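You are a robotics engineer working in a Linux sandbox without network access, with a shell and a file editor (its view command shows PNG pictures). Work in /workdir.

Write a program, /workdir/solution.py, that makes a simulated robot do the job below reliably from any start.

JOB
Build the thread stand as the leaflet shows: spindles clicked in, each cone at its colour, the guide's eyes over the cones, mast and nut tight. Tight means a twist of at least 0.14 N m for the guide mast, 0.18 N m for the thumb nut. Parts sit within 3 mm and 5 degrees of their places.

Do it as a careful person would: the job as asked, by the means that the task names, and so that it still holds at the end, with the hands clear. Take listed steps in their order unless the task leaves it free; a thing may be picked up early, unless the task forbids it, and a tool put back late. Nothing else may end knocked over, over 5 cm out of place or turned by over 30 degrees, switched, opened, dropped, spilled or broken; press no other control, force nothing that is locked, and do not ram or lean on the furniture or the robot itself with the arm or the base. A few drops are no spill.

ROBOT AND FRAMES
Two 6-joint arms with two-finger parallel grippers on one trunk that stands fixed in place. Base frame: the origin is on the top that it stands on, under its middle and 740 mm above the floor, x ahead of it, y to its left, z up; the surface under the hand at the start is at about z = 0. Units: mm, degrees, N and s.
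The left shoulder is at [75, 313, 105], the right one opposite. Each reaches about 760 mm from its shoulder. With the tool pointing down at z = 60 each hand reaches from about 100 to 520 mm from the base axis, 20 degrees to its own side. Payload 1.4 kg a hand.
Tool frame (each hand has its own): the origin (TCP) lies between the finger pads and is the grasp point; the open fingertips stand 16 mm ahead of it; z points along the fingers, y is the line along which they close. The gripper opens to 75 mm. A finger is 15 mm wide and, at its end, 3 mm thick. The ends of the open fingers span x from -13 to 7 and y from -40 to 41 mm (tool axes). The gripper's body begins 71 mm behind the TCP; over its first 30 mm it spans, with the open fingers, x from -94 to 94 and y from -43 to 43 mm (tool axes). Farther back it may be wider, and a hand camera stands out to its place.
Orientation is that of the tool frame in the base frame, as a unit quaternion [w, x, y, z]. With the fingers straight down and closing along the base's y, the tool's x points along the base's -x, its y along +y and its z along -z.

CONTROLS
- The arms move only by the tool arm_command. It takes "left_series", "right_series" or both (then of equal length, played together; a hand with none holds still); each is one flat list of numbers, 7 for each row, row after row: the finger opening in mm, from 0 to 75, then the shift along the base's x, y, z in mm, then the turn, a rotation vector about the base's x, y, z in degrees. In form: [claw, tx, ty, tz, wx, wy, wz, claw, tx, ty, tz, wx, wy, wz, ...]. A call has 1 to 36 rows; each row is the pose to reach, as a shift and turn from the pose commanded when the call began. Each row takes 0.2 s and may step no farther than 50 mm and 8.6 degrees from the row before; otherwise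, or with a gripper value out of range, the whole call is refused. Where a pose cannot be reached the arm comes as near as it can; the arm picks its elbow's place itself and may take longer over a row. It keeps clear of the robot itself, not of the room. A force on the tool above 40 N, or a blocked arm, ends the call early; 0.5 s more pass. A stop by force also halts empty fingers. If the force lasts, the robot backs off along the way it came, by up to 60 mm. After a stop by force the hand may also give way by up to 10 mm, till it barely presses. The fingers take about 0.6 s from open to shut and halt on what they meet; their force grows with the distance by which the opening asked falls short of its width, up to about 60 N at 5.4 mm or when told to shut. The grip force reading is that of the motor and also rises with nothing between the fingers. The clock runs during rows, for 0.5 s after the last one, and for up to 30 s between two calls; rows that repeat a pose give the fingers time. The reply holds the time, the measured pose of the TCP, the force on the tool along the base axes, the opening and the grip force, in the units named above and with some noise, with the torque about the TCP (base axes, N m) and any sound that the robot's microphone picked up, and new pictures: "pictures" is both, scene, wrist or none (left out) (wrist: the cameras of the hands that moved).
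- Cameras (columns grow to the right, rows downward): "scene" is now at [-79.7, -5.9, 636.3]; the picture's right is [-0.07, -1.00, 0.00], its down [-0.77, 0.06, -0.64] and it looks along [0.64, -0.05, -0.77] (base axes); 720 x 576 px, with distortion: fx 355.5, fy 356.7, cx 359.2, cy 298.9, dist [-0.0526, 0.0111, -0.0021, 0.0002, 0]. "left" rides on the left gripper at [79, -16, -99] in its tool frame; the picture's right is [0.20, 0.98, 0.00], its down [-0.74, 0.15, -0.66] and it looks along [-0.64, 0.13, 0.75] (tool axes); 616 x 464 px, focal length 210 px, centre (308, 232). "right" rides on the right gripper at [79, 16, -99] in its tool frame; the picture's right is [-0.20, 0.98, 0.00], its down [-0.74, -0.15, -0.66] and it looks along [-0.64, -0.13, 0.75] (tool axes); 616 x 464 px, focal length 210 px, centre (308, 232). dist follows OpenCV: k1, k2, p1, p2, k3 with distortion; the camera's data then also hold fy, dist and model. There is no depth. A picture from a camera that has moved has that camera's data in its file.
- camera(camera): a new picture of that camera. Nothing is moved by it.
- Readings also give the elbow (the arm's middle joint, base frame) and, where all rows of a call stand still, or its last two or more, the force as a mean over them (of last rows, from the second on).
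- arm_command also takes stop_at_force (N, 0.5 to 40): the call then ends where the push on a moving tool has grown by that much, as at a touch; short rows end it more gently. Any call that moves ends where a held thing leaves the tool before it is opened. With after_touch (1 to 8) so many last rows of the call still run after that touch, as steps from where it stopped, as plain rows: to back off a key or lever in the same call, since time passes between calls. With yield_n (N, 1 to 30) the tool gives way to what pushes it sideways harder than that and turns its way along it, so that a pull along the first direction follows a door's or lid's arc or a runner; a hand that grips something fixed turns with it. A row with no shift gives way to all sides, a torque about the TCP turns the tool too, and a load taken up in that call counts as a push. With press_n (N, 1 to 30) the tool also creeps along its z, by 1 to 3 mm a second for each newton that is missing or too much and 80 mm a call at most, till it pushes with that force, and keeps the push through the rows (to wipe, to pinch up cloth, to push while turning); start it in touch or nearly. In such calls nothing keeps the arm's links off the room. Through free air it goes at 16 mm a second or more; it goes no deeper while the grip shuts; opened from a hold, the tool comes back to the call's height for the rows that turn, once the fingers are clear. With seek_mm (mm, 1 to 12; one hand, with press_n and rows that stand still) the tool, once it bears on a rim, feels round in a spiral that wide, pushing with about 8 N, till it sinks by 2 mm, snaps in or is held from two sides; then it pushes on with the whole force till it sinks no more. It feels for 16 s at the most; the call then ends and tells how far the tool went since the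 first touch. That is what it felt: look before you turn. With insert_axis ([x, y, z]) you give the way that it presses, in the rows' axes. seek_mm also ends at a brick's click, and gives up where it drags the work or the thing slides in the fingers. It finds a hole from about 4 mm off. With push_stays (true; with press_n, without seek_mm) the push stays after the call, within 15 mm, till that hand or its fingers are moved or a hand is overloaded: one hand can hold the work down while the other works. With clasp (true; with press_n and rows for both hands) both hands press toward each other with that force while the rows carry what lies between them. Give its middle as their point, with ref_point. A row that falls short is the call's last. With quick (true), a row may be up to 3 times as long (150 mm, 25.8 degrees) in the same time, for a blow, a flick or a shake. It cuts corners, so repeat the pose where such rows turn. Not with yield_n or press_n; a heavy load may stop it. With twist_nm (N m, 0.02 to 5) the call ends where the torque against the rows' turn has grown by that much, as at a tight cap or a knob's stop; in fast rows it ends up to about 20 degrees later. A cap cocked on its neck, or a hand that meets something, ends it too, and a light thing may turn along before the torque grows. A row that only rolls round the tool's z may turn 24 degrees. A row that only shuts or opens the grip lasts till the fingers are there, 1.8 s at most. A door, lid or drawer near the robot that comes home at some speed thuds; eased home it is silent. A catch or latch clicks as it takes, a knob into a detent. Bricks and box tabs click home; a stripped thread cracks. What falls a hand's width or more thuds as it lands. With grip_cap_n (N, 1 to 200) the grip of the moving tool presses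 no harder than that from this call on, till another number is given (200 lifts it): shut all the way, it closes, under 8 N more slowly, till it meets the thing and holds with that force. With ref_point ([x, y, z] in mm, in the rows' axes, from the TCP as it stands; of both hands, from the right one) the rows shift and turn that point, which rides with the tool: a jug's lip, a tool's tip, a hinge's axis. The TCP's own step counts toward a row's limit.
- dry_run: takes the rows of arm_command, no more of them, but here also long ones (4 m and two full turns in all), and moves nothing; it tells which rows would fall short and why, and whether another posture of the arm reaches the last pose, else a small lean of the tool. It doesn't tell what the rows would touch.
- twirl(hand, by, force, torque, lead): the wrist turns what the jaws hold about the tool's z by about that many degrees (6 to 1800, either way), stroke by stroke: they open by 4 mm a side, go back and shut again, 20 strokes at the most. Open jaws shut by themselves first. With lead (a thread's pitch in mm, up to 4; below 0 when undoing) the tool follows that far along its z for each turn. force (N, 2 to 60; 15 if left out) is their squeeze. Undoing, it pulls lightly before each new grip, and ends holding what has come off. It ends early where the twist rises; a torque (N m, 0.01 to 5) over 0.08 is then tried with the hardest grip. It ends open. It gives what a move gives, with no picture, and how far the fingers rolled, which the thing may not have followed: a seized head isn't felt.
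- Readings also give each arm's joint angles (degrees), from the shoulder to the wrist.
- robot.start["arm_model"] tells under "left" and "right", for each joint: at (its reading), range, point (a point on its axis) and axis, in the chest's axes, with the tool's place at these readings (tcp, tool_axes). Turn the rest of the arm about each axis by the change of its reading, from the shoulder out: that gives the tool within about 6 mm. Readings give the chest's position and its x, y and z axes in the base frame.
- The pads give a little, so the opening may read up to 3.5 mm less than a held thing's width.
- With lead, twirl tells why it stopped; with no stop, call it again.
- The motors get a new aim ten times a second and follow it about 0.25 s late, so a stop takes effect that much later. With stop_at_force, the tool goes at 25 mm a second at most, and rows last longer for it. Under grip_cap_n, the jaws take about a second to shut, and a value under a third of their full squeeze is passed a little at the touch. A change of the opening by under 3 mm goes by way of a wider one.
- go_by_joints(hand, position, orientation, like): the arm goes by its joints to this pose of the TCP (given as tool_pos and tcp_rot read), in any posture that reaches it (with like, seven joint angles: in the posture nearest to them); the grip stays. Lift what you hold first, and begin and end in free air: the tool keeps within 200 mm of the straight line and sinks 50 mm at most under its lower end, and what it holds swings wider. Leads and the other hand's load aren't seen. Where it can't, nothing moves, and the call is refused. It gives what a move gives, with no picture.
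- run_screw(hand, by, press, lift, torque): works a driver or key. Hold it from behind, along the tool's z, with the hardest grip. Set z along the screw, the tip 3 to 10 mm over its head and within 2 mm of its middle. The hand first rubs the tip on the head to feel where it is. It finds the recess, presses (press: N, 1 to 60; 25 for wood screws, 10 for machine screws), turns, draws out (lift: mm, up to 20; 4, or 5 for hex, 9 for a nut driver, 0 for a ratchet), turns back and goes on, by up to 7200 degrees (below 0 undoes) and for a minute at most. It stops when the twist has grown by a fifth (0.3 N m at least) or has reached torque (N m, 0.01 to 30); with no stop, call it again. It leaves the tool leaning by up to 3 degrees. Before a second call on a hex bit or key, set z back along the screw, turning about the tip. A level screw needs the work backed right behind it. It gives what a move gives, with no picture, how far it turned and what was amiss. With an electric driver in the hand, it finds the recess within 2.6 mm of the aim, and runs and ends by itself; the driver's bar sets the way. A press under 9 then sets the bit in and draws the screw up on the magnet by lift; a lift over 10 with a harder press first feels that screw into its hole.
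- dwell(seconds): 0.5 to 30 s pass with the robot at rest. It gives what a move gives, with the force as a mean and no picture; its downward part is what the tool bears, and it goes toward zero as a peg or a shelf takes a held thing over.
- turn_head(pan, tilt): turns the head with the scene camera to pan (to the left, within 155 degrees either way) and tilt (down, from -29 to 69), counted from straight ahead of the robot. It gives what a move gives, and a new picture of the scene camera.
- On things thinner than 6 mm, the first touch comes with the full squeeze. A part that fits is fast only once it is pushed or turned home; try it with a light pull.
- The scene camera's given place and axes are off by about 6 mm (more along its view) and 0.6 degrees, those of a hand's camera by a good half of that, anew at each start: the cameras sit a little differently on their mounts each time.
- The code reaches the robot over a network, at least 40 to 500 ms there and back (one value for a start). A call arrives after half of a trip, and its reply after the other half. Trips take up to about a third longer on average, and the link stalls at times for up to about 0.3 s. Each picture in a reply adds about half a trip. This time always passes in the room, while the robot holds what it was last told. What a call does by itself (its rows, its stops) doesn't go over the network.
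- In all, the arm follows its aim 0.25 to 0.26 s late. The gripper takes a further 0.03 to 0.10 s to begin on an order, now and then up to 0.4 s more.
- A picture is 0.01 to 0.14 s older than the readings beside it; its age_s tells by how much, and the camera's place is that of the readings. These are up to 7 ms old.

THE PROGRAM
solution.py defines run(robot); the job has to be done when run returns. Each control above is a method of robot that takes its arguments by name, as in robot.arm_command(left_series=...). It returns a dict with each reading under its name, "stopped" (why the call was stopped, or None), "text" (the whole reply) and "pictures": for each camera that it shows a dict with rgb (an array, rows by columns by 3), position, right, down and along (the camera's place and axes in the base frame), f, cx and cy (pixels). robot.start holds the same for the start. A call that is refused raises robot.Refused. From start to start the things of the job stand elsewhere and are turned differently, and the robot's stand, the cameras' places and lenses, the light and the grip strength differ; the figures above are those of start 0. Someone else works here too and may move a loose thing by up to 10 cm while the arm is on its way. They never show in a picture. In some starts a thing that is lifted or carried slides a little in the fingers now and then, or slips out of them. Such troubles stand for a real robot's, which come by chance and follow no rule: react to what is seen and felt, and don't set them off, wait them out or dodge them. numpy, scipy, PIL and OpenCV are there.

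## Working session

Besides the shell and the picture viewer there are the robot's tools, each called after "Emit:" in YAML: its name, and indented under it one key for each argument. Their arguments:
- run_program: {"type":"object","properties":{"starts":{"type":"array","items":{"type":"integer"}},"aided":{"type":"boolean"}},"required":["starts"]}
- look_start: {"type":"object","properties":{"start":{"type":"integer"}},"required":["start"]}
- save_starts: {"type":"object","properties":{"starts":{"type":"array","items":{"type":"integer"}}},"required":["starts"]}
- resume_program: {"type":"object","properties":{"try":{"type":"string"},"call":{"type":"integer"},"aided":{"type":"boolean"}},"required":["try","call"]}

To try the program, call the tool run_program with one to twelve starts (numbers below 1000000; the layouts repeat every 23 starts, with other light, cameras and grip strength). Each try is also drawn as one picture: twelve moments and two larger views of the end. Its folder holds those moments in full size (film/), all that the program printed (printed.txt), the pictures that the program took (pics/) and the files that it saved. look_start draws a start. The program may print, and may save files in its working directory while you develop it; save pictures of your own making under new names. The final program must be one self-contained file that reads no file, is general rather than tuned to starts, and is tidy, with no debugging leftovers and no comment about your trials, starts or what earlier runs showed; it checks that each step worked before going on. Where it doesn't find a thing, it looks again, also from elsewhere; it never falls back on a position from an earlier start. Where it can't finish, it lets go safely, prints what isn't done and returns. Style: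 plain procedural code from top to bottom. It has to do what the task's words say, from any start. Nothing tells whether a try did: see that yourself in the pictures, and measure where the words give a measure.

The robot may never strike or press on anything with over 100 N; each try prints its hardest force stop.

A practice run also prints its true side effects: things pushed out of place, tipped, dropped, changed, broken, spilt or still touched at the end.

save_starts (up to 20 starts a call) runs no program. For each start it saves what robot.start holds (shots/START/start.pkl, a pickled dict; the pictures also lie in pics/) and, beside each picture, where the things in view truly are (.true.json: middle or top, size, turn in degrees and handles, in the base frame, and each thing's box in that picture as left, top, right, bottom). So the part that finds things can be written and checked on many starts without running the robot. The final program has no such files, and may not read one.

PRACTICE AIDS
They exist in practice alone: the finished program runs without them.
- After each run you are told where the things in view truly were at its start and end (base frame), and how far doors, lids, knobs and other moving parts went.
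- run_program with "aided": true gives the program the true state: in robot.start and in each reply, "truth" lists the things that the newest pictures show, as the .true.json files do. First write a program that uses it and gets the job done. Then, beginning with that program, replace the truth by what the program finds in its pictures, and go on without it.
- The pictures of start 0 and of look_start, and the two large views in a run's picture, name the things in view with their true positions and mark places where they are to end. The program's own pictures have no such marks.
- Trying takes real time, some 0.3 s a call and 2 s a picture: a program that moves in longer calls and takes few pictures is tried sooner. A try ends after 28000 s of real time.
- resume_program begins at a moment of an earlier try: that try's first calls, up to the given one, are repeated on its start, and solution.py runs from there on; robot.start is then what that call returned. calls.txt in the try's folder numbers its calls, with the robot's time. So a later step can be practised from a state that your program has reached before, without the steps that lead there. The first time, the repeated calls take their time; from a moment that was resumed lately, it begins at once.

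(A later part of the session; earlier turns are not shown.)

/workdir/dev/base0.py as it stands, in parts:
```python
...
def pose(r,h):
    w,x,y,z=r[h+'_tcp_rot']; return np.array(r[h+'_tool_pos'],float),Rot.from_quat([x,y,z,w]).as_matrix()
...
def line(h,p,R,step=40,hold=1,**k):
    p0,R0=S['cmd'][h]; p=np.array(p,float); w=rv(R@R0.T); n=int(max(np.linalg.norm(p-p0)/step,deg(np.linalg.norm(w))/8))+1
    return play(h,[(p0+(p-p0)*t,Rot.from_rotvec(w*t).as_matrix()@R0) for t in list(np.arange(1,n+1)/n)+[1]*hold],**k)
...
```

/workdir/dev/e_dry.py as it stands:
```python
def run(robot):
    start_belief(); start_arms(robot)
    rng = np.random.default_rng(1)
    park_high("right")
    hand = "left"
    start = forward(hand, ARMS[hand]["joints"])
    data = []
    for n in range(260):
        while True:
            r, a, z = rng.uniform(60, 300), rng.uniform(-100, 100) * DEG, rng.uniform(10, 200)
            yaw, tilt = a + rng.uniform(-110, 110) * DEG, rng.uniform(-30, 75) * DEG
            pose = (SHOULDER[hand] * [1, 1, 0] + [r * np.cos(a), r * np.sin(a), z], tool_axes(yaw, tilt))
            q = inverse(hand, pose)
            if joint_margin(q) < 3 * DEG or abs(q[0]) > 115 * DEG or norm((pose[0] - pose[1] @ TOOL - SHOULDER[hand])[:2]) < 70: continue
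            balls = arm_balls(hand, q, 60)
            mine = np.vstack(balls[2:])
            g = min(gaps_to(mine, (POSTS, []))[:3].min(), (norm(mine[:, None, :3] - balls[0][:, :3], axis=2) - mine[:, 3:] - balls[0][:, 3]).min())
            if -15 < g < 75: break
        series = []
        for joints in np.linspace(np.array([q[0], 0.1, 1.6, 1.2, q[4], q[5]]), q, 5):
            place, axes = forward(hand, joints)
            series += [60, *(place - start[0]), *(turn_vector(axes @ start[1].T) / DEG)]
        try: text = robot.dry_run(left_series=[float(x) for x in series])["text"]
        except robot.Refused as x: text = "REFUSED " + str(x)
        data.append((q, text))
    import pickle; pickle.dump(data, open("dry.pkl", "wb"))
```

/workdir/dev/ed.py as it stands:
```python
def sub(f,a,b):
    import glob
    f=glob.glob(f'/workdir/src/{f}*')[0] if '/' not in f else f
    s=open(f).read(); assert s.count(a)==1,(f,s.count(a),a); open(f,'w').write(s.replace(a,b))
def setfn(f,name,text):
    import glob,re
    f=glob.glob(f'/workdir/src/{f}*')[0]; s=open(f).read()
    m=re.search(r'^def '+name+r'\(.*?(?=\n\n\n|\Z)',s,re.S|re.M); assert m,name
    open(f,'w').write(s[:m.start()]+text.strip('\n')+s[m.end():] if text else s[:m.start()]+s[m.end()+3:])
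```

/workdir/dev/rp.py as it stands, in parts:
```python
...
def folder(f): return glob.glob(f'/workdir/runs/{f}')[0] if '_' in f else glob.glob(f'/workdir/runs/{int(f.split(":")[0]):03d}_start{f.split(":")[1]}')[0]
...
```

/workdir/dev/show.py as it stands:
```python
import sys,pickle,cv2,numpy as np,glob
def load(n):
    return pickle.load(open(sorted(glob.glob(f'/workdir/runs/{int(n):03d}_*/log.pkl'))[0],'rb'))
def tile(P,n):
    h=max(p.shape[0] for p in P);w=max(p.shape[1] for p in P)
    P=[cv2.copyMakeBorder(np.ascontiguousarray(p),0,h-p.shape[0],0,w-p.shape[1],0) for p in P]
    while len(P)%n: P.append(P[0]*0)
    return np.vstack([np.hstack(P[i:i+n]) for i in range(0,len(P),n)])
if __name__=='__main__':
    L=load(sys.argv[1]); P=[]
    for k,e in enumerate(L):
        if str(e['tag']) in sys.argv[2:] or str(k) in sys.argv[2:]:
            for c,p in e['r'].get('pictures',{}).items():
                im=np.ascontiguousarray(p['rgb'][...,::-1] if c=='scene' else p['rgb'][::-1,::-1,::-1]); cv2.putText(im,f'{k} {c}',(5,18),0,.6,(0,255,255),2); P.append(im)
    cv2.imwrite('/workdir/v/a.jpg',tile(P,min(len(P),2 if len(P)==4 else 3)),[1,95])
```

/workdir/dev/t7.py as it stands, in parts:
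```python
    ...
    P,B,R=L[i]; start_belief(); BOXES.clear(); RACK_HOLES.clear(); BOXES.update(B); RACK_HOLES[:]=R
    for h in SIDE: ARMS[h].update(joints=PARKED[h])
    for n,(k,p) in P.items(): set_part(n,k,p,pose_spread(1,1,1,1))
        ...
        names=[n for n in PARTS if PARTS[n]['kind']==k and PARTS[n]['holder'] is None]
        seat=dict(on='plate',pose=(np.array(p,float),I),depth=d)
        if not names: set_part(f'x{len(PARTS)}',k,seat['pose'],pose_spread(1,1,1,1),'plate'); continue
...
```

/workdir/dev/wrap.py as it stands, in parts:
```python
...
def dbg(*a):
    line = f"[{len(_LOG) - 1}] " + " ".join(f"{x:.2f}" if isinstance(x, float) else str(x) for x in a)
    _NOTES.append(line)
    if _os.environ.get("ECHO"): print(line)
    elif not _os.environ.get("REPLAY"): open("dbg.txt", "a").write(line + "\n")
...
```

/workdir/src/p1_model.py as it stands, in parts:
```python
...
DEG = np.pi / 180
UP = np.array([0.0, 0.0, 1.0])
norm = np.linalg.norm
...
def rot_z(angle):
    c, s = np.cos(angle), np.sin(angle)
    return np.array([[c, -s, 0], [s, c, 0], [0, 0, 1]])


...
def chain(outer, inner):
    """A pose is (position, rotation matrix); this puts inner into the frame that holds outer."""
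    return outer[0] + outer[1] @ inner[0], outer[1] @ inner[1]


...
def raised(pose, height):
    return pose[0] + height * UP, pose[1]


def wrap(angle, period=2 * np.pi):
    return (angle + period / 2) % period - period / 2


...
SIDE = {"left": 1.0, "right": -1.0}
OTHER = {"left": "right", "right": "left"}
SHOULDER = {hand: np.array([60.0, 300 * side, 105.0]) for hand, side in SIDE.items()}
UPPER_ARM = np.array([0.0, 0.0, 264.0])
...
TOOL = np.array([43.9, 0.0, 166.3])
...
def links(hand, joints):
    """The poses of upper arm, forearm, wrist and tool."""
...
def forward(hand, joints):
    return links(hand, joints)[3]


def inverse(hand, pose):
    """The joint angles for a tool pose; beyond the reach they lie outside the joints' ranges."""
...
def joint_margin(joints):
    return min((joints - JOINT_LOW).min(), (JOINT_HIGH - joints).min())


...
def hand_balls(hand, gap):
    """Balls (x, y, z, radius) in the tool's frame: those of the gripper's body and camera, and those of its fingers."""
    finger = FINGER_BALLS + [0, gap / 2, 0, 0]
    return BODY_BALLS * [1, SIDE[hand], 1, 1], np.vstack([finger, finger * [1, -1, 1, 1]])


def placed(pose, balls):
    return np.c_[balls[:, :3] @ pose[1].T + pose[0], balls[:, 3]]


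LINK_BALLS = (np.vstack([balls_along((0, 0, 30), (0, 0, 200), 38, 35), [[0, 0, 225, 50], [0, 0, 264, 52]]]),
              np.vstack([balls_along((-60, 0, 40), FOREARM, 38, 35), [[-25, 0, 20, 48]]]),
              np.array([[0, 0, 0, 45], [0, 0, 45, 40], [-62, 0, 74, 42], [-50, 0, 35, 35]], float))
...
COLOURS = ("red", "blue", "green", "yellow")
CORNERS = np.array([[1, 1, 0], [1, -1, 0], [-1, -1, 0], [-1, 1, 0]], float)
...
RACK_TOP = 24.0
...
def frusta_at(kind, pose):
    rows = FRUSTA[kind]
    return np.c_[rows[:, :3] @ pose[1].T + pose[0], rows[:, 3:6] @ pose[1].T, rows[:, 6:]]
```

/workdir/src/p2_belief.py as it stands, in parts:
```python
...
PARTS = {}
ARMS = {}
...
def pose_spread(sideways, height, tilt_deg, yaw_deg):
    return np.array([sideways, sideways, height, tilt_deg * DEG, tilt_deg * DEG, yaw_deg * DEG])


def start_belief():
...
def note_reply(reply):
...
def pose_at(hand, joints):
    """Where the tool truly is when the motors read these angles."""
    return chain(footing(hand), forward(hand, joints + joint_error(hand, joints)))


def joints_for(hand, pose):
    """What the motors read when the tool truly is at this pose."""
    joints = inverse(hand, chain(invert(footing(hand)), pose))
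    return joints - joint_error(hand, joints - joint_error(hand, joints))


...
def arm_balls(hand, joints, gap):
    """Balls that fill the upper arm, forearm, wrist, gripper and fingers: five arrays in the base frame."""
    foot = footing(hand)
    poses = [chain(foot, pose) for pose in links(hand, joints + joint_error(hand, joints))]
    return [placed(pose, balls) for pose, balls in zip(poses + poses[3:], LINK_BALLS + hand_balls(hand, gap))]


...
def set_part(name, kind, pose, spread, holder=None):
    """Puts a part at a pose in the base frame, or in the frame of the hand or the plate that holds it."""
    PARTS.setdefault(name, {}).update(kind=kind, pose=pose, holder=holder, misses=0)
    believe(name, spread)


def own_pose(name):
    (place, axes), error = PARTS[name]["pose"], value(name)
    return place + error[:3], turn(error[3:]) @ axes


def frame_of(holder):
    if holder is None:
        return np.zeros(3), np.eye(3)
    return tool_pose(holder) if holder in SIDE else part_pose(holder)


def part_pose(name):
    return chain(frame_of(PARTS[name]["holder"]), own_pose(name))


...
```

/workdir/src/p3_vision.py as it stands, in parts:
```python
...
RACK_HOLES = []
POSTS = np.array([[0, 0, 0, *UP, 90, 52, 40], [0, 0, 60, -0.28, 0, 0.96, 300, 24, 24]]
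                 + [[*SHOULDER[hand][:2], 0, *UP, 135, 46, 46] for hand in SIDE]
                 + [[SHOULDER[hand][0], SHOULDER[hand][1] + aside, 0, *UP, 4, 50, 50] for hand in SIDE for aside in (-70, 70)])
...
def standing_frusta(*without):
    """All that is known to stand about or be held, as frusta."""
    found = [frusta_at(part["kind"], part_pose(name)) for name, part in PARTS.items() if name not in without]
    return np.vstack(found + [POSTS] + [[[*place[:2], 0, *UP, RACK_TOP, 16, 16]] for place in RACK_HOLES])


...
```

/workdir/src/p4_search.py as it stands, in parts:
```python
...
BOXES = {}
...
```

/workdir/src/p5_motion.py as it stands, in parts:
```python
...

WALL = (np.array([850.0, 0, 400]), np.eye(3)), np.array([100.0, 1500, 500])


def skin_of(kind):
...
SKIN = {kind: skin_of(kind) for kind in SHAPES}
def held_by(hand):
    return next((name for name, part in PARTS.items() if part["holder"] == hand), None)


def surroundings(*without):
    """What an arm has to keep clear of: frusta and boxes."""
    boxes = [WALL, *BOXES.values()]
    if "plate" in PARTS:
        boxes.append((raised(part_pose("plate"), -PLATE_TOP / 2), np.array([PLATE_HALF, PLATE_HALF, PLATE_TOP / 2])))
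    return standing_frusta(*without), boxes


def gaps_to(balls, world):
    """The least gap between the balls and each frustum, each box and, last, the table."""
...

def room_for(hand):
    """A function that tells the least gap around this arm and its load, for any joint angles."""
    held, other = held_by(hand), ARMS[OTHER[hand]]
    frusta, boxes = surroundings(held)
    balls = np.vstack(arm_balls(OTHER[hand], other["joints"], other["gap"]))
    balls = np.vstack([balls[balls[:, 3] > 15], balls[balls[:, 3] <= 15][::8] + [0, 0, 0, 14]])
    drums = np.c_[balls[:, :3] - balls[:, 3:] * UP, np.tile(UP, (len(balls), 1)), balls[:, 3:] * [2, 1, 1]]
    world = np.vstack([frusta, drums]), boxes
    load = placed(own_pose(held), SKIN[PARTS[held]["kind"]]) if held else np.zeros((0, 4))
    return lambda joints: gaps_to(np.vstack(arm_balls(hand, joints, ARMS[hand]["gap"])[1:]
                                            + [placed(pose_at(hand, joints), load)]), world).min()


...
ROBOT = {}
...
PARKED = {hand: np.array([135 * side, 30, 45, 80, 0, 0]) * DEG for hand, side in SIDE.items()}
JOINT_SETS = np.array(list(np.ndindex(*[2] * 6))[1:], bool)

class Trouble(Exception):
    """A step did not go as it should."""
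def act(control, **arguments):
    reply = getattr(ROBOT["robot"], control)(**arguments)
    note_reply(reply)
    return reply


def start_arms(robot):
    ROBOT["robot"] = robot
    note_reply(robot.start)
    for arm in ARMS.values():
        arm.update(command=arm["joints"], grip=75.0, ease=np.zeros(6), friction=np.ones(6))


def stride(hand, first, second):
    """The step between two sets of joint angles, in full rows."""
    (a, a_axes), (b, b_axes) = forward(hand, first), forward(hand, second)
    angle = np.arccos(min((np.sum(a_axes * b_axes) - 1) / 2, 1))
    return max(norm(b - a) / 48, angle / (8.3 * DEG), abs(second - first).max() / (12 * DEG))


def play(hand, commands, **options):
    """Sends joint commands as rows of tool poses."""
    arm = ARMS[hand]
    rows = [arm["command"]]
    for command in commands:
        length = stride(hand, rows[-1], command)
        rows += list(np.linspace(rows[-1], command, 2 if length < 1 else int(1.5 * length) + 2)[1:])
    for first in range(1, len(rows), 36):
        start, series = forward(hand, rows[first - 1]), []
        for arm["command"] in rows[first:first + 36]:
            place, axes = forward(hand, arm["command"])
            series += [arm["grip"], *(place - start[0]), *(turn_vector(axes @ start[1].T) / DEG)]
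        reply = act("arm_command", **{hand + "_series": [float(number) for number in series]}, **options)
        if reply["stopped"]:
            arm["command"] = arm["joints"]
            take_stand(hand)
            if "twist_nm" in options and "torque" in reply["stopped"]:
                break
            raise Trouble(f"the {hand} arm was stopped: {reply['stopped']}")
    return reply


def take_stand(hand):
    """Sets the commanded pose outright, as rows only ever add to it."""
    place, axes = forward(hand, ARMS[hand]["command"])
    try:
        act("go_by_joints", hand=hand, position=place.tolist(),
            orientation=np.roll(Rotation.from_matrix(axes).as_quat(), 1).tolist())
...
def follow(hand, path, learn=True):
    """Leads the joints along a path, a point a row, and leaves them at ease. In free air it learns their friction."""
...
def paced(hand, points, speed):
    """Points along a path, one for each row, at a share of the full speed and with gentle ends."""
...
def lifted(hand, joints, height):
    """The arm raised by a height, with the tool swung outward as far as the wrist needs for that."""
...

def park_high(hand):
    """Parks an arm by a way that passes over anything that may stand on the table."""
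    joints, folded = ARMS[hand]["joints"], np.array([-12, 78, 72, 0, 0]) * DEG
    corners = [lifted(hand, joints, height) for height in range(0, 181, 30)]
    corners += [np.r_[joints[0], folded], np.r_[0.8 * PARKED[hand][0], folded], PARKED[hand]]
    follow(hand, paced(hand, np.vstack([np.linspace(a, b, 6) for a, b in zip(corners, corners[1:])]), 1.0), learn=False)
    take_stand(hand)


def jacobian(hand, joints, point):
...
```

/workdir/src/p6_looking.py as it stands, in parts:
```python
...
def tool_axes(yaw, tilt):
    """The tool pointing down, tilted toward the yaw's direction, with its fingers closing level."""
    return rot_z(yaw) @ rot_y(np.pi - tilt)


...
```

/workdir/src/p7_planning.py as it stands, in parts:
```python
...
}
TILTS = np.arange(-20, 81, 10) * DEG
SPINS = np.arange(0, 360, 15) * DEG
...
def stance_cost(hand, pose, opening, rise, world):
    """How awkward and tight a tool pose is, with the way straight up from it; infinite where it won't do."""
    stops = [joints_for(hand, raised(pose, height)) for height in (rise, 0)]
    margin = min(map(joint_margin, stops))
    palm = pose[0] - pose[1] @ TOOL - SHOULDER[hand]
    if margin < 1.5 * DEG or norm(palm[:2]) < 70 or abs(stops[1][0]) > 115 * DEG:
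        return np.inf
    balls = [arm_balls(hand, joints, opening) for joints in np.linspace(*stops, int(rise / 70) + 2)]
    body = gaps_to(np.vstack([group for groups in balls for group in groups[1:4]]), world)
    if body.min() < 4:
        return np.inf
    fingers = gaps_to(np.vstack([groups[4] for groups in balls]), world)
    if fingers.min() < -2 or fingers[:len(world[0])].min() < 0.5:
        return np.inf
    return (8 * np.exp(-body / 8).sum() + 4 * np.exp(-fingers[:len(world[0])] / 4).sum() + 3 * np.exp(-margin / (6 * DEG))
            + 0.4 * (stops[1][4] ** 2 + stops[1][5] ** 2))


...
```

```bash
cd /workdir/dev; cat > e1.py <<'E'
from ed import *
sub('p5','''WALL = (np.array([850.0, 0, 400]), np.eye(3)), np.array([100.0, 1500, 500])
''','''WALL = (np.array([850.0, 0, 400]), np.eye(3)), np.array([100.0, 1500, 500])
KEEP_OFF = np.vstack([POSTS[:4], np.c_[POSTS[4:, :6], np.tile([45, 50, 10], (4, 1))]])
''')
setfn('p5','room_for','''
def self_room(hand, joints, gap):
    """A measure like a gap that falls to zero where the robot would no longer let the arm come nearer to its body."""
    upper, fore, wrist, tool = links(hand, joints)
    outer = np.vstack([placed(wrist, LINK_BALLS[2]), placed(tool, np.vstack(hand_balls(hand, gap)))])
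    every = np.vstack([outer, placed(fore, LINK_BALLS[1]), placed(upper, LINK_BALLS[0][-2:])])
    own = np.array([[*upper[0], *upper[1][:, 2], UPPER_ARM[2], 38, 38]])
    return 3 * (min(gaps_to(every, (KEEP_OFF, []))[:-1].min(), gaps_to(outer, (own, []))[0]) - 25)


def upper_arm_room(balls, world):
    return gaps_to(balls, (world[0][:-len(POSTS)], world[1])).min() - 8


def room_for(hand):
    """A function that tells the least gap around this arm and its load, for any joint angles."""
    held, other, gap = held_by(hand), ARMS[OTHER[hand]], max(ARMS[hand]["gap"], ARMS[hand]["grip"])
    frusta, boxes = surroundings(held)
    balls = np.vstack(arm_balls(OTHER[hand], other["joints"], other["gap"]))
    balls = np.vstack([balls[balls[:, 3] > 15], balls[balls[:, 3] <= 15][::8] + [0, 0, 0, 14]])
    drums = np.c_[balls[:, :3] - balls[:, 3:] * UP, np.tile(UP, (len(balls), 1)), balls[:, 3:] * [2, 1, 1]]
    world = np.vstack([drums, frusta]), boxes
    load = placed(own_pose(held), SKIN[PARTS[held]["kind"]]) if held else np.zeros((0, 4))

    def room(joints):
        upper, *rest = arm_balls(hand, joints, gap)
        return min(gaps_to(np.vstack(rest + [placed(pose_at(hand, joints), load)]), world).min(),
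                   upper_arm_room(upper, world), self_room(hand, joints, gap))
    return room
''')
sub('p5','''JOINT_SETS =''','''FOLDED = np.array([-12, 78, 72, 0, 0]) * DEG
JOINT_SETS =''')
sub('p5','''    note_reply(reply)
    return reply
''','''    note_reply(reply)
    ROBOT["heard"] += "".join(line for line in reply["text"].splitlines() if line.startswith("heard"))
    return reply
''')
sub('p5','''    ROBOT["robot"] = robot
''','''    ROBOT.update(robot=robot, heard="")
''')
sub('p5','''            raise Trouble(f"the {hand} arm was stopped: {reply['stopped']}")
''','''            raise Trouble(f"the {hand} arm was stopped: {reply['stopped']}")
        if "out of reach" in reply["text"]:
            wanted, arm["command"] = arm["command"], arm["joints"]
            take_stand(hand)
            if stride(hand, wanted, arm["joints"]) > 1:
                raise Trouble(f"the {hand} arm can't get there")
            rows[min(first + 35, len(rows) - 1)] = arm["command"]
            return play(hand, rows[first + 36:], **options) if rows[first + 36:] else reply
''')
sub('p5','''            rows[min(first + 35, len(rows) - 1)] = arm["command"]
''','')
setfn('p5','travel','''
def joined(hand, corners):
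    """Closely spaced joint angles along the straight lines between some."""
    return [joints for a, b in zip(corners, corners[1:]) for joints in np.linspace(a, b, int(2 * stride(hand, a, b)) + 3)]


def travel(hand, goal):
    """Goes up, across and down to these joint angles, no higher than the things on the way ask for.

    To and from its parking place the arm swings round folded, since what stands beside the table is not known.
    """
    room, ends, best = room_for(hand), (ARMS[hand]["joints"], goal), (-np.inf, None)
    least = [min(room(end), 14) - 4 for end in ends]
    via = [np.r_[85 * DEG * SIDE[hand], FOLDED]] if max(end[0] * SIDE[hand] for end in ends) > 120 * DEG else []
    for level in range(0, 481, 40):
        rises = [max(level - forward(hand, end)[0][2], 0) for end in ends]
        legs = [[lifted(hand, end, height) for height in np.linspace(0, rise, int(rise / 25) + 2)]
                for end, rise in zip(ends, rises)]
        across = joined(hand, [legs[0][-1], *via, legs[1][-1]])
        spare = min([min(map(room, across)) - 28] + [2 * (min(map(room, leg)) - low) for leg, low in zip(legs, least)])
        if spare > best[0] + 1:
            best = spare, legs[0] + across + legs[1][::-1]
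        if spare > 0:
            break
    dbg("  travel", hand, level, best[0])
    if best[0] < -22:
        raise Trouble(f"there is no clear way for the {hand} arm")
    ARMS[hand]["ease"] *= 0.5
    follow(hand, paced(hand, best[1], 1.0), learn=False)
    take_stand(hand)
''')
setfn('p5','park_high','''
def park_high(hand):
    """Parks an arm by a way that passes over anything that may stand on the table."""
    joints = ARMS[hand]["joints"]
    corners = [lifted(hand, joints, height) for height in range(0, 181, 30)]
    corners += [np.r_[joints[0], FOLDED], np.r_[0.8 * PARKED[hand][0], FOLDED], PARKED[hand]]
    follow(hand, paced(hand, joined(hand, corners), 1.0), learn=False)
    take_stand(hand)
''')
sub('p7','''    if body.min() < 4:
        return np.inf
''','''    if body.min() < 4:
        return np.inf
    body = np.r_[body, upper_arm_room(balls[-1][0], world), min(self_room(hand, joints, opening) for joints in stops)]
    if body.min() < 4:
        return np.inf
''')
sub('p7','TILTS = np.arange(-20, 81, 10)','TILTS = np.arange(-40, 81, 10)')
E
python3 e1.py; sed -i "s/seat=dict(on='plate',pose=(np.array(p,float),I),depth=d)/seat=seat_on('plate',p,d,dict(pad=32,adapter=22).get(k,0))/; s/joints=PARKED\[h\]/joints=PARKED[h],grip=75/" t7.py; export OMP_NUM_THREADS=1; (python3 t7.py $(seq 0 2 22) > /tmp/a.txt & python3 t7.py $(seq 1 2 22) > /tmp/b.txt; wait); sort -n /tmp/a.txt /tmp/b.txt
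```

```text
0 ma:NONE sp:NONE sp:NONE sp:NONE sp:NONE pa:NONE pa:NONE pa:NONE pa:NONE ad:NONE ad:NONE ad:NONE ad:NONE re:NONE bl:NONE gr:NONE gu:NONE nu:NONE 6
1 ma:NONE sp:NONE sp:NONE sp:NONE sp:NONE pa:NONE pa:NONE pa:NONE pa:NONE ad:NONE ad:NONE ad:NONE ad:NONE re:NONE bl:NONE ye:NONE gr:NONE gu:NONE nu:NONE 7
2 ma:NONE sp:NONE sp:NONE sp:NONE sp:NONE pa:NONE pa:NONE pa:NONE ad:NONE ad:NONE re:NONE bl:NONE ye:NONE gr:NONE gu:NONE nu:NONE 6
3 ma:NONE sp:NONE sp:NONE sp:NONE sp:NONE pa:NONE pa:NONE pa:NONE pa:NONE ad:NONE ad:NONE ad:NONE ad:NONE re:NONE bl:NONE gr:NONE gu:NONE nu:NONE 6
4 ma:NONE sp:NONE sp:NONE sp:NONE sp:NONE pa:NONE pa:NONE ad:NONE re:NONE bl:NONE ye:NONE gr:NONE gu:NONE nu:NONE 4
5 ma:NONE sp:NONE sp:NONE sp:NONE sp:NONE pa:NONE pa:NONE pa:NONE pa:NONE ad:NONE ad:NONE ad:NONE re:NONE bl:NONE ye:NONE gr:NONE gu:NONE nu:NONE 5
6 ma:L50/0.1 pa:L10/3.6 pa:L40/5.1 pa:NONE ad:L10/3.5 ad:L10/3.7 ad:L40/3.7 re:L50/1.3 bl:R50/0.5 ye:R60/1.3 gr:R40/0.2 gu:L30/2.1 nu:L40/0.5 4
7 ma:NONE sp:NONE sp:NONE sp:NONE sp:NONE pa:NONE pa:NONE pa:NONE ad:NONE ad:NONE ad:NONE re:NONE bl:NONE ye:NONE gr:NONE gu:NONE nu:NONE 5
8 ma:R40/0.2 pa:R40/3.6 pa:R40/2.4 ad:L30/9.8 ad:L40/3.7 ad:L40/3.1 ad:L40/2.1 re:R30/3.0 gr:R40/0.1 gu:R30/1.3 nu:R-40/16.5 4
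9 ma:NONE sp:NONE sp:NONE sp:NONE sp:NONE pa:NONE pa:NONE pa:NONE pa:NONE ad:NONE ad:NONE ad:NONE re:NONE bl:NONE ye:NONE gr:NONE gu:NONE 5
10 ma:NONE sp:NONE sp:NONE sp:NONE sp:NONE pa:NONE pa:NONE ad:NONE ad:NONE ad:NONE ad:NONE bl:NONE gr:NONE gu:NONE nu:NONE 5
11 ma:NONE sp:NONE sp:NONE sp:NONE sp:NONE pa:NONE pa:NONE pa:NONE ad:NONE ad:NONE ad:NONE ad:NONE gr:NONE gu:NONE nu:NONE 6
12 ma:NONE sp:NONE sp:NONE sp:NONE sp:NONE pa:NONE pa:NONE pa:NONE pa:NONE ad:NONE ad:NONE re:NONE gr:NONE gu:NONE nu:NONE 5
13 ma:NONE sp:NONE sp:NONE sp:NONE sp:NONE pa:NONE pa:NONE ad:NONE ad:NONE ad:NONE re:NONE bl:NONE ye:NONE gr:NONE gu:NONE nu:NONE 5
14 ma:NONE sp:NONE sp:NONE sp:NONE sp:NONE pa:NONE pa:NONE pa:NONE ad:NONE ad:NONE ad:NONE ad:NONE re:NONE bl:NONE ye:NONE gr:NONE gu:NONE nu:NONE 5
15 ma:NONE sp:NONE sp:NONE sp:NONE sp:NONE pa:NONE pa:NONE pa:NONE ad:NONE re:NONE bl:NONE ye:NONE gr:NONE gu:NONE nu:NONE 4
16 ma:R40/0.2 pa:R40/3.8 pa:R40/1.4 pa:L40/2.9 pa:L40/1.8 ad:R40/3.5 ad:L40/3.6 ad:L40/3.2 re:R30/3.1 bl:R50/0.9 gr:R40/0.3 gu:R40/1.5 nu:L40/0.4 4
17 ma:NONE sp:NONE sp:NONE sp:NONE sp:NONE pa:NONE pa:NONE pa:NONE ad:NONE ad:NONE ad:NONE re:NONE bl:NONE ye:NONE gr:NONE gu:NONE nu:NONE 5
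18 ma:NONE sp:NONE sp:NONE sp:NONE sp:NONE pa:NONE pa:NONE pa:NONE ad:NONE ad:NONE ad:NONE ad:NONE re:NONE bl:NONE gr:NONE gu:NONE nu:NONE 6
19 ma:NONE sp:NONE sp:NONE sp:NONE sp:NONE pa:NONE pa:NONE pa:NONE ad:NONE ad:NONE ad:NONE ad:NONE re:NONE bl:NONE ye:NONE gr:NONE gu:NONE nu:NONE 5
20 ma:NONE sp:NONE sp:NONE sp:NONE sp:NONE pa:NONE pa:NONE pa:NONE ad:NONE ad:NONE ad:NONE re:NONE bl:NONE ye:NONE gr:NONE gu:NONE nu:NONE 5
21 ma:NONE sp:NONE sp:NONE sp:NONE sp:NONE pa:NONE pa:NONE pa:NONE pa:NONE ad:NONE ad:NONE ad:NONE ad:NONE re:NONE gr:NONE gu:NONE 6
22 ma:NONE sp:NONE sp:NONE sp:NONE sp:NONE pa:NONE pa:NONE pa:NONE pa:NONE ad:NONE ad:NONE ad:NONE ad:NONE re:NONE bl:NONE ye:NONE gr:NONE gu:NONE nu:NONE 7
```

```bash
cd /workdir/dev; python3 - <<'E'
from ed import *
sub('p3','''np.vstack(found + [POSTS] + [[[*place[:2], 0, *UP, RACK_TOP, 16, 16]] for place in RACK_HOLES])''','''np.vstack(found + [[[*place[:2], 0, *UP, RACK_TOP, 16, 16]] for place in RACK_HOLES] + [POSTS])''')
E
export OMP_NUM_THREADS=1; (python3 t7.py $(seq 0 2 22) > /tmp/a.txt & python3 t7.py $(seq 1 2 22) > /tmp/b.txt; wait); sort -n /tmp/a.txt /tmp/b.txt
```

```text
0 ma:L70/0.8 sp:L20/2.3 sp:L50/1.9 sp:L50/1.8 sp:L40/0.4 pa:R40/3.0 pa:L40/4.0 pa:R40/1.5 pa:L40/1.5 ad:L20/6.7 ad:L40/3.5 ad:L40/2.9 ad:L40/1.4 re:L70/7.2 bl:R50/0.7 gr:R40/0.1 gu:L40/1.2 nu:R40/1.1 6
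1 ma:L70/0.8 sp:L20/2.5 sp:L50/1.6 sp:L50/1.4 sp:L40/0.4 pa:L20/6.7 pa:L40/4.0 pa:L40/2.9 pa:L40/2.6 ad:L20/6.7 ad:L40/3.5 ad:R40/1.4 ad:L-20/6.8 re:L50/0.9 bl:R50/0.7 ye:R50/0.9 gr:R40/0.1 gu:L40/1.1 nu:R40/0.7 7
2 ma:L60/0.3 sp:R40/1.6 sp:L50/1.6 sp:R40/0.6 sp:L40/1.3 pa:R40/2.8 pa:L10/4.0 pa:L40/3.4 ad:L10/3.9 ad:NONE re:L60/1.3 bl:R50/0.6 ye:R50/1.0 gr:R40/0.1 gu:R40/1.5 nu:R40/0.5 5
3 ma:L70/0.8 sp:L20/2.3 sp:L50/1.9 sp:L50/1.6 sp:L40/0.4 pa:R40/4.6 pa:L40/3.8 pa:L40/11.4 pa:NONE ad:L20/6.7 ad:L40/3.6 ad:L40/2.9 ad:L40/2.0 re:L50/1.0 bl:R50/0.7 gr:R40/0.1 gu:L40/1.3 nu:R40/1.1 6
4 ma:L50/0.0 sp:L20/2.4 sp:L50/2.9 sp:L40/1.4 sp:L40/1.1 pa:L10/3.5 pa:L10/3.8 ad:L10/3.4 re:L20/2.5 bl:R60/1.1 ye:L40/1.7 gr:R50/0.4 gu:L30/1.2 nu:L40/0.4 4
5 ma:L70/0.7 sp:L20/2.6 sp:L50/1.9 sp:L50/1.7 sp:L40/0.4 pa:R40/5.9 pa:L40/3.9 pa:L40/3.0 pa:L40/1.6 ad:R40/3.7 ad:L40/3.5 ad:L40/3.0 re:L60/1.2 bl:R50/0.7 ye:R50/0.8 gr:R50/0.5 gu:L40/1.3 nu:L40/0.5 6
6 ma:L50/0.1 pa:L10/3.6 pa:L40/5.1 pa:NONE ad:L10/3.5 ad:L10/3.7 ad:L40/3.7 re:L50/1.3 bl:R50/0.5 ye:R60/1.3 gr:R40/0.2 gu:L30/2.1 nu:L40/0.5 4
7 ma:R40/0.2 sp:R50/1.8 sp:R50/0.8 sp:L50/1.3 sp:L40/0.4 pa:R40/4.0 pa:R40/2.6 pa:L-20/6.2 ad:R40/3.6 ad:L40/3.6 ad:L40/3.3 re:R30/3.1 bl:R50/0.9 ye:R50/0.7 gr:R40/0.1 gu:R30/1.4 nu:R-30/10.8 5
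8 ma:R40/0.2 pa:R40/3.6 pa:R40/2.4 ad:L30/9.8 ad:L40/3.7 ad:L40/3.1 ad:L40/2.1 re:R30/3.0 gr:R40/0.1 gu:R30/1.3 nu:R-40/16.5 4
9 ma:R50/0.0 sp:R60/2.1 sp:L50/1.6 sp:NONE sp:NONE pa:R40/4.6 pa:R40/2.7 pa:L40/2.9 pa:L40/2.8 ad:R40/4.4 ad:R40/2.9 ad:L40/3.1 re:L70/2.6 bl:R50/0.9 ye:R50/0.7 gr:R40/0.1 gu:L40/1.4 5
10 ma:R40/0.2 sp:R50/1.5 sp:R50/0.8 sp:L50/1.7 sp:L40/0.4 pa:R40/3.9 pa:R40/1.6 ad:R40/3.7 ad:L40/3.5 ad:L40/3.7 ad:L40/3.7 bl:R50/0.9 gr:R40/0.1 gu:R40/1.1 nu:R40/1.0 5
11 ma:R50/0.0 sp:R50/1.4 sp:R50/0.8 sp:L50/2.1 sp:L40/0.4 pa:R40/3.9 pa:R40/2.5 pa:L40/3.2 ad:R40/3.5 ad:L40/3.5 ad:L40/3.6 ad:L40/2.4 gr:R40/0.1 gu:R40/1.2 nu:R40/0.4 6
12 ma:R40/0.5 sp:R50/1.4 sp:NONE sp:NONE sp:NONE pa:R40/3.0 pa:R40/2.4 pa:L-20/5.6 pa:L-10/5.2 ad:R40/3.0 ad:L40/3.6 re:NONE gr:R40/0.1 gu:R30/1.3 nu:R30/2.9 5
13 ma:L40/0.2 sp:L20/2.7 sp:L20/2.0 sp:L40/2.7 sp:L40/1.7 pa:L-10/6.0 pa:L-20/6.9 ad:L10/3.7 ad:L10/5.6 ad:L40/5.9 re:L60/4.4 bl:R60/1.0 ye:NONE gr:R50/0.3 gu:L40/1.5 nu:L40/1.5 5
14 ma:L70/0.8 sp:L60/5.6 sp:NONE sp:NONE sp:NONE pa:R40/3.8 pa:L40/4.4 pa:L40/3.4 ad:L20/6.6 ad:L40/3.5 ad:L40/2.9 ad:L40/1.9 re:L60/1.1 bl:R50/0.7 ye:R50/0.8 gr:R40/0.1 gu:L40/1.2 nu:R40/0.5 6
15 ma:L40/0.1 sp:R50/1.0 sp:NONE sp:R40/0.5 sp:R60/2.4 pa:L10/3.5 pa:L10/4.6 pa:L40/2.8 ad:L40/9.6 re:L60/2.5 bl:R50/0.8 ye:L50/1.2 gr:R50/0.3 gu:L30/1.3 nu:L40/4.7 4
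16 ma:R40/0.2 pa:R40/3.8 pa:R40/1.4 pa:L40/2.9 pa:L40/1.8 ad:R40/3.5 ad:L40/3.6 ad:L40/3.2 re:R30/3.1 bl:R50/0.9 gr:R40/0.3 gu:R40/1.5 nu:L40/0.4 4
17 ma:R50/0.0 sp:L20/1.9 sp:L50/2.0 sp:L50/1.4 sp:L40/0.4 pa:L10/5.6 pa:L40/4.4 pa:L40/3.5 ad:L10/5.5 ad:L40/3.9 ad:L40/2.7 re:NONE bl:R50/0.6 ye:R50/0.9 gr:R40/0.2 gu:L30/1.2 nu:L40/0.5 5
18 ma:R40/0.2 sp:R50/1.4 sp:R50/0.8 sp:L50/1.4 sp:L40/0.4 pa:R40/4.0 pa:L40/4.2 pa:L-20/10.4 ad:R40/3.6 ad:L40/3.6 ad:L40/3.5 ad:L40/2.0 re:R30/3.0 bl:R50/0.9 gr:R40/0.4 gu:R40/1.5 nu:R30/3.6 7
19 ma:L50/0.0 sp:R60/2.0 sp:NONE sp:NONE sp:NONE pa:L10/3.6 pa:L10/4.3 pa:L40/2.5 ad:L10/3.5 ad:L10/3.7 ad:L40/2.7 ad:L-20/7.1 re:L50/1.8 bl:R50/0.6 ye:R60/1.5 gr:R40/0.2 gu:L30/1.1 nu:L40/0.4 5
20 ma:L50/0.1 sp:L20/1.8 sp:L10/2.3 sp:L50/1.7 sp:L40/1.1 pa:L10/3.6 pa:L10/5.6 pa:L40/3.1 ad:L10/3.5 ad:L10/3.7 ad:L40/3.0 re:L50/1.9 bl:R50/0.5 ye:L50/0.9 gr:R40/0.3 gu:L30/1.1 nu:L40/0.4 5
21 ma:R40/0.1 sp:R50/1.5 sp:R50/1.0 sp:L50/1.5 sp:L40/0.4 pa:R40/7.1 pa:L40/4.1 pa:L40/3.1 pa:L40/1.7 ad:R40/3.6 ad:R40/1.5 ad:L40/3.1 ad:L40/1.8 re:R30/3.0 gr:R40/0.1 gu:L40/1.2 7
22 ma:R50/0.1 sp:L20/2.1 sp:L50/2.0 sp:L50/1.3 sp:L40/0.5 pa:R40/3.7 pa:L10/4.0 pa:L10/5.0 pa:NONE ad:L10/4.3 ad:L10/3.9 ad:L40/2.6 ad:L40/2.1 re:L50/1.2 bl:R50/0.6 ye:R60/1.1 gr:R40/0.2 gu:L30/1.1 nu:L40/0.4 7
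```

```bash
cd /workdir; cat > src/p7_planning.py <<'E'
# ------------------------------------------------------------------ choosing how to hold a part

GRIPS = {
    "mast": dict(height=155, width=28, opening=54, depth=4, rise=60, tilt=45),
    "spindle": dict(height=84, width=12, opening=32, depth=6, rise=50, tilt=25),
    "pad": dict(height=8, width=55.6, opening=75, depth=0, rise=35, tilt=30),
    "adapter": dict(height=9, width=35, opening=58, depth=0, rise=50, tilt=30),
    "guide": dict(height=10, width=30, opening=52, depth=1, rise=35, tilt=35),
    "nut": dict(height=18, width=30, opening=54, depth=2, rise=40, tilt=45),
    **{colour: dict(height=80, width=43, opening=68, depth=4, rise=55, tilt=35) for colour in COLOURS},
}
TILTS = np.arange(-40, 81, 10) * DEG
SPINS = np.arange(0, 360, 15) * DEG
QUARTERS = np.arange(4) * np.pi / 2
NO_PLAN = dict(cost=np.inf)


def spun(pose, angle):
    return pose[0], pose[1] @ rot_z(angle)


def grip_pose(kind, tilt, spin):
    """The tool's pose in the frame of a part that it grips."""
    axes, grip = tool_axes(spin, tilt), GRIPS[kind]
    return grip["height"] * UP - axes @ [1.5 - 0.7 * grip["depth"], 0, 11.5 - grip["depth"]], axes


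def stance_cost(hand, pose, opening, rise, world):
    """How awkward and tight a tool pose is, with the way straight up from it; infinite where it won't do."""
    palm = pose[0] - pose[1] @ TOOL - SHOULDER[hand]
    if norm(palm[:2]) < 60 or joint_margin(inverse(hand, pose)) < -8 * DEG:
        return np.inf
    stops = [joints_for(hand, raised(pose, height)) for height in (rise, 0)]
    margin = min(map(joint_margin, stops))
    if margin < 1.5 * DEG or abs(stops[1][0]) > 115 * DEG:
        return np.inf
    balls = [arm_balls(hand, joints, opening) for joints in np.linspace(*stops, int(rise / 70) + 2)]
    body = gaps_to(np.vstack([group for groups in balls for group in groups[1:4]]), world)
    if body.min() < 4:
        return np.inf
    body = np.r_[body, upper_arm_room(balls[-1][0], world), min(self_room(hand, joints, opening) for joints in stops)]
    fingers = gaps_to(np.vstack([groups[4] for groups in balls]), world)
    if body.min() < 4 or fingers.min() < -2 or fingers[:len(world[0])].min() < 0.5:
        return np.inf
    return (8 * np.exp(-body / 8).sum() + 4 * np.exp(-fingers[:len(world[0])] / 4).sum() + 3 * np.exp(-margin / (6 * DEG))
            + 0.4 * (stops[1][4] ** 2 + stops[1][5] ** 2) + 2 * np.exp((60 - norm(palm[:2])) / 15))


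def pick_costs(hand, name, pose, tilt, world):
    """The cost of gripping a part at this tilt, for each spin around its axis. Grips that have failed cost more."""
    kind, costs = PARTS[name]["kind"], {}
    for spin in SPINS[abs(wrap(SPINS, np.pi / 2)) < 20 * DEG] if kind == "guide" else SPINS:
        tool = chain(pose, grip_pose(kind, tilt, spin))
        failures = sum(norm(place - tool[0]) < 15 and norm(axes - tool[1]) < 0.5 for place, axes in ARMS[hand]["failed"])
        costs[spin] = stance_cost(hand, tool, GRIPS[kind]["opening"], GRIPS[kind]["rise"], world) + 2 * failures
    return costs


def place_costs(hand, kind, grip, seat, world):
    """The cost of setting a part that is so gripped on a seat, for each spin that the part may have there."""
    return {spin: stance_cost(hand, chain(seat_pose(seat, seat["stop"], spin), grip), GRIPS[kind]["width"] + 14,
                              max(seat["entry"] - seat["stop"] + 15, GRIPS[kind]["rise"] - 10), world)
            for spin in (QUARTERS if kind == "guide" and seat["base"] else SPINS)}


def seat_on(base, place, entry=0.0, stop=0.0, axes=np.eye(3)):
    """A place on the plate or, with None, the table. A part meets its pin or hole at the height entry and is let go at stop."""
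    return dict(base=base, pose=(np.array(place, float), axes), entry=entry, stop=stop)


def seat_pose(seat, height=0.0, spin=0.0):
    return raised(spun(chain(frame_of(seat["base"]), seat["pose"]), spin), height)


def direct_plan(name, pose, seat, best=NO_PLAN):
    """The cheapest way to bring a part from a pose to a seat in one grip, if it beats the best plan so far."""
    kind, world = PARTS[name]["kind"], surroundings(name)
    for hand in sorted(SIDE, key=lambda hand: norm(pose[0] - SHOULDER[hand])):
        for tilt in sorted(TILTS, key=lambda tilt: abs(tilt / DEG - GRIPS[kind]["tilt"])):
            liking = ((tilt / DEG - GRIPS[kind]["tilt"]) / (30 if seat["base"] else 70)) ** 2
            costs = pick_costs(hand, name, pose, tilt, world) if liking < best["cost"] else {}
            for spin in sorted(costs, key=costs.get)[:6 if kind == "guide" else 1]:
                grip, cost = grip_pose(kind, tilt, spin), liking + costs[spin]
                if cost < best["cost"]:
                    cost += min(place_costs(hand, kind, grip, seat, world).values())
                if cost < best["cost"]:
                    best = dict(cost=cost, name=name, hand=hand, grip=grip, seat=seat)
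    return best


def free_spots(name, *near):
    """Some roomy places on the table, well apart, the nearest to these points first."""
    world, size = surroundings(name), norm(SKIN[PARTS[name]["kind"]][:, :2], axis=1).max()
    grid, spots = np.mgrid[130:480:20, -340:560:20, 0:1].reshape(3, -1).T.astype(float), []
    room = np.array([gaps_to(np.r_[place + 5 * UP, size][None], world)[:-1].min() for place in grid])
    reach = np.min([norm((grid - SHOULDER[hand])[:, :2], axis=1) for hand in SIDE], 0)
    rank = sum(norm(grid - point, axis=1) for point in near) + 8 * np.maximum(70 - room, 0) + 3 * np.maximum(250 - reach, 0)
    for index in np.argsort(rank):
        if room[index] > 22 and all(norm(grid[index] - spot) > 100 for spot in spots):
            spots.append(grid[index])
    return spots[:7]


def next_move(names, seat):
    """The plan for one of these like parts: straight to the seat, or first to a handier place on the table."""
    best = NO_PLAN
    for name in names:
        best = direct_plan(name, part_pose(name), seat, best)
    for name in names if best["cost"] > 9 else ():
        for spot in free_spots(name, part_pose(name)[0], seat_pose(seat)[0]):
            onward = direct_plan(name, (spot, np.eye(3)), seat, dict(cost=best["cost"] - 4))["cost"] + 4
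            first = direct_plan(name, part_pose(name), seat_on(None, spot), dict(cost=best["cost"] - onward)) if onward < best["cost"] else {}
            if "grip" in first:
                best = dict(first, cost=first["cost"] + onward)
    return best


def hardest_first(seats):
    """Orders pairs of kind and seat so that the ones which their neighbours would hinder most come first."""
    frusta, boxes = surroundings()

    def cost(kind, seat):
        world = np.vstack([frusta_at(other, seat_pose(place)) for other, place in seats if place is not seat] + [frusta]), boxes
        return min(min(place_costs(hand, kind, grip_pose(kind, tilt, 0), seat, world).values())
                   for hand in SIDE for tilt in TILTS[TILTS > 0])
    return sorted(seats, key=lambda pair: -cost(*pair))


E
cd dev; cat > t7.py <<'E'
exec(open('lib.py').read())
L=pickle.load(open('lay.pkl','rb'))
I=np.eye(3)
def load(i):
    start_belief(); BOXES.clear(); RACK_HOLES.clear()
    if ':' in i:
        from rp import folder
        f=min(glob.glob(folder(i)+'/state_*.pkl'),key=lambda f:int(f.split('_')[-1][:-4]))
        for k,v in pickle.load(open(f,'rb')).items():
            if k in globals(): globals()[k].clear(); (globals()[k].extend if isinstance(v,list) else globals()[k].update)(v)
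    else:
        P,B,R=L[int(i)]; BOXES.update(B); RACK_HOLES[:]=R
        for n,(k,p) in P.items(): set_part(n,k,p,pose_spread(1,1,1,1))
        if 'mast' not in PARTS or i=='4': set_part('mast','mast',(np.array([200,P['plate'][1][0][1]-400,0.]),I),pose_spread(1,1,1,1))
    for h in SIDE: ARMS[h].update(joints=PARKED[h],grip=75,failed=[])
def tl(p): return f"{p['hand'][0].upper()}{np.arctan2(-p['grip'][1][2,0],-p['grip'][1][2,2])/DEG:.0f}/{p['cost']:.0f}" if 'grip' in p else 'NONE'
if __name__=='__main__':
  for i in sys.argv[1:]:
    load(i)
    steps=[[('mast',seat_on('plate',[0,0,0],13))]]+[[(k or COLOURS[c],seat_on('plate',56*CORNERS[c]+z*UP,d,s)) for c in range(4)] for k,z,d,s in (('spindle',-12,12,0),('pad',0,94,32),('adapter',10,84,22),(None,10,84,0))]+[[('guide',seat_on('plate',[0,0,165],26))],[('nut',seat_on('plate',[0,0,181],10))]]
    o=[];t0=time.time()
    for step in steps:
      for k,seat in hardest_first(step):
        names=[n for n in PARTS if PARTS[n]['kind']==k and PARTS[n]['holder'] is None]
        if not names: set_part(f'x{len(PARTS)}',k,seat['pose'],pose_spread(1,1,1,1),'plate'); continue
        s=k[:2]+':'
        for _ in range(3):
            p=next_move(names,seat); s+=tl(p)
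            if 'grip' not in p or p['seat'] is seat: break
            s+=f"{part_pose(p['name'])[0][:2].round()}>{p['seat']['pose'][0][:2]}"; set_part(p['name'],k,p['seat']['pose'],pose_spread(1,1,1,1))
        if 'grip' not in p: s+=str(part_pose(names[0])[0][:2].round())
        o.append(s); set_part(p.get('name',names[0]),k,seat['pose'],pose_spread(1,1,1,1),'plate')
    print(i,*[s for s in o if os.environ.get('ALL') or 'NONE' in s or '>' in s or int(s.split('/')[-1])>6],round(time.time()-t0))
E
export OMP_NUM_THREADS=1; (python3 t7.py 0 2 6 8 12 18 22 > /tmp/a.txt & python3 t7.py 3 7 13 15 17 > /tmp/b.txt; wait); sort -n /tmp/a.txt /tmp/b.txt
```

```text
0 ad:L20/7 re:L70/7 10
2 ad:NONE[138. 246.] 12
3 pa:L40/10 pa:NONE[161. 287.] ad:L20/7 18
6 pa:NONE[ 40. 139.] 11
7 pa:L-30/8 nu:R0/5[ 178. -325.]>[ 390. -340.]R40/0 11
8 ad:L20/8[330. 296.]>[150.  60.]R40/4 nu:R-40/14[ 158. -310.]>[ 190. -220.]L40/1 18
12 sp:NONE[ 563. -161.] sp:NONE[ 605. -170.] sp:NONE[ 651. -182.] re:R60/6[ 564. -249.]>[310. 300.]L50/1 20
13 pa:L-20/7 ad:L30/8[482. 553.]>[190. 520.]L10/3 ye:NONE[ 307. -146.] 12
15 sp:R30/5[ 499. -476.]>[150.  60.]L10/1 ad:L40/8[536. 656.]>[370. 460.]L10/4 14
17 pa:L20/7 re:R50/5[ 601. -159.]>[150.  60.]L50/1 10
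18 pa:L-20/11[157. 269.]>[170. 160.]R40/1 14
22 pa:NONE[625. 373.] 12
```

```bash
cd /workdir/dev; cat > t10.py <<'E'
__name__='x'
exec(open('t7.py').read())
def diag(hand,pose,opening,rise,world):
    palm = pose[0] - pose[1] @ TOOL - SHOULDER[hand]
    stops = [joints_for(hand, raised(pose, height)) for height in (rise, 0)]
    margin = min(map(joint_margin, stops))/DEG
    balls = [arm_balls(hand, joints, opening) for joints in np.linspace(*stops, int(rise / 70) + 2)]
    body = gaps_to(np.vstack([group for groups in balls for group in groups[1:4]]), world)
    fingers = gaps_to(np.vstack([groups[4] for groups in balls]), world)
    return np.array([norm(palm[:2])-60,2*(margin-1.5),115-abs(stops[1][0])/DEG,body.min()-4,upper_arm_room(balls[-1][0], world)-4,min(self_room(hand, j, opening) for j in stops)/3-1.3,fingers.min()+2]),stops[1]/DEG
print('palm joint yaw body upper self fingers')
for i,kind,xy in (('2','adapter',(138,246)),('3','pad',(161,287)),('6','pad',(40,139)),('22','pad',(625,373))):
    load(i); name=min((n for n in PARTS if PARTS[n]['kind']==kind),key=lambda n:norm(part_pose(n)[0][:2]-xy)); w=surroundings(*[n for n in PARTS if PARTS[n]['kind'] in ('pad','spindle','mast',kind)])
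    print(i,name,part_pose(name)[0],[(n,part_pose(n)[0][:2].round()) for n in PARTS if n!=name and norm(part_pose(n)[0][:2]-xy)<130],BOXES.get('rack',[[0]])[0][0],BOXES['leaflet'][0][0])
    for h in SIDE:
        R=[(t/DEG,s/DEG,*diag(h,chain(part_pose(name),grip_pose(kind,t,s)),GRIPS[kind]['opening'],GRIPS[kind]['rise'],w)) for t in np.arange(-45,60,5)*DEG for s in np.arange(0,360,7.5)*DEG]
        for r in sorted(R,key=lambda r:-r[2].min())[:2]: print('  ',h,round(r[0]),round(r[1]),r[2].round(),r[3].round())
load('13'); 
for k,z in (('spindle',-12),('pad',0),('adapter',10)):
    for c in range(4): set_part(f'{k} {c}',k,(56*CORNERS[c]+z*UP,I),pose_spread(1,1,1,1),'plate')
set_part('mast','mast',(0*UP,I),pose_spread(1,1,1,1),'plate'); w=surroundings('yellow'); seat=seat_on('plate',56*CORNERS[3]+10*UP,84)
for h in SIDE:
    R=[(t/DEG,s/DEG,*diag(h,chain(seat_pose(seat),grip_pose('yellow',t,s)),57,99,w)) for t in np.arange(-45,90,5)*DEG for s in np.arange(0,360,7.5)*DEG]
    for r in sorted(R,key=lambda r:-r[2].min())[:3]: print('  ',h,round(r[0]),round(r[1]),r[2].round(),r[3].round())
print(tl(next_move(['yellow'],seat)),free_spots('yellow',part_pose('yellow')[0],seat_pose(seat)[0]))
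E
python3 t10.py; grep -h -o '"name": "felt pad"[^]]*]' ../shots/{3,6,22}/pics/*scene*.true.json | head -0; python3 - <<'E'
import json,glob
for i in (2,3,6,22):
    S=set()
    for f in glob.glob(f'/workdir/shots/{i}/**/*.true.json',recursive=True):
        d=json.load(open(f)); d=d if isinstance(d,list) else d.get('things',d)
        for t in d:
            if 'pad' in t['name'] or 'adap' in t['name']: S.add((t['name'][-3:],*t['middle'][:2]))
    print(i,sorted(S))
E
```

```text
palm joint yaw body upper self fingers
2 adapter 1 [138.28 246.09  -0.  ] [('pad 2', array([224., 285.]))] [261.   4.  12.] [624.84 102.36 142.56]
   left -30 7 [149.  16. 105.  13.  85.  -2.  -2.] [-10.   7. 137.  65.   9. -16.]
   left -25 7 [137.  19. 104.  19.  85.  -3.   4.] [-11.   1. 139.  64.   8. -17.]
   right 45 142 [452.  26.  42.  -5.  72.  -7.   5.] [ 73.  54.  53.  53. -42. -63.]
   right 40 142 [457.   1.  41.   7.  71.  -7.   5.] [ 74.  57.  46.  59. -37. -63.]
3 pad 1 [160.63 287.18   0.  ] [] [484.5 320.5  12. ] [675.87  49.82 142.56]
   left -15 38 [117.  33. 101.  25.  85.   1.   4.] [ 14. -10. 143.  60.   6. -23.]
   left -20 38 [129.  30. 100.  20.  85.   1.   4.] [ 15.  -4. 141.  62.   8. -21.]
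   right -35 315 [468.  -1.  47.   8.  68.   4.   1.] [ 68.  63.  45.  56. -32. 117.]
   right -40 315 [464.  -2.  48.  -2.  69.   4.  -8.] [ 67.  61.  51.  49. -37. 118.]
6 pad 2 [ 40.33 139.2   -0.  ] [] 0 [535.88 164.24 142.56]
   left 30 292 [61. 28.  6. 30. 77.  5.  4.] [-109.  -42.  157.   41.  -19.  -37.]
   left 35 292 [50. 22.  1. 30. 76.  4.  4.] [-114.  -46.  159.   41.  -25.  -41.]
   right 25 45 [357.  73.  19.  24.  81.   2.   4.] [96. 30. 90. 43. 19. 48.]
   right 40 120 [311. 113.  28.  23.  83.  -1.   4.] [ 87.  19. 113.  12. -21. -27.]
22 pad 0 [624.86 372.98  -0.  ] [] [468. 436.  12.] [676.22 146.6  142.56]
   left 40 352 [433.  84. 105.  -1.  77. 109.   3.] [10. 43. 75. 22. 11. 13.]
   left 40 345 [437.  78. 104.  -1.  76. 109.   4.] [11. 44. 72. 25. 17. 20.]
   right 50 52 [712. -28.  65. -28.  54. 119. -22.] [50. 81. 14. 34. -2. -2.]
   right 50 45 [712. -28.  64. -28.  54. 119. -22.] [51. 81. 14. 34.  4.  4.]
   left 50 52 [17.  0. 95. 24. 73.  3.  2.] [-20. -54. 144.  70. -47. -64.]
   left 45 52 [ 22.   6. 104.  22.  73.   3.   0.] [-11. -53. 142.  67. -40. -55.]
   left 25 45 [57.  5. 99. 19. 77.  5. -2.] [ 16. -42. 134.  65. -12. -26.]
   right 70 68 [466.  43.  34.  13.  76.  -4.  -2.] [81. 45. 70. -6. 13.  5.]
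   right 65 68 [475.   5.  34.  17.  75.   1.  -6.] [81. 48. 62.  5. 13.  6.]
   right 75 75 [455.  69.  36.  14.  76.  -8.  -8.] [ 79.  44.  78. -18.   4.   1.]
NONE [array([ 330., -160.,    0.]), array([390., -60.,   0.]), array([ 430., -180.,    0.]), array([ 170., -120.,    0.]), array([ 310., -260.,    0.]), array([230., 500.,   0.]), array([430., 180.,   0.])]Traceback (most recent call last):
  File "<stdin>", line 7, in <module>
KeyError: 'middle'
```

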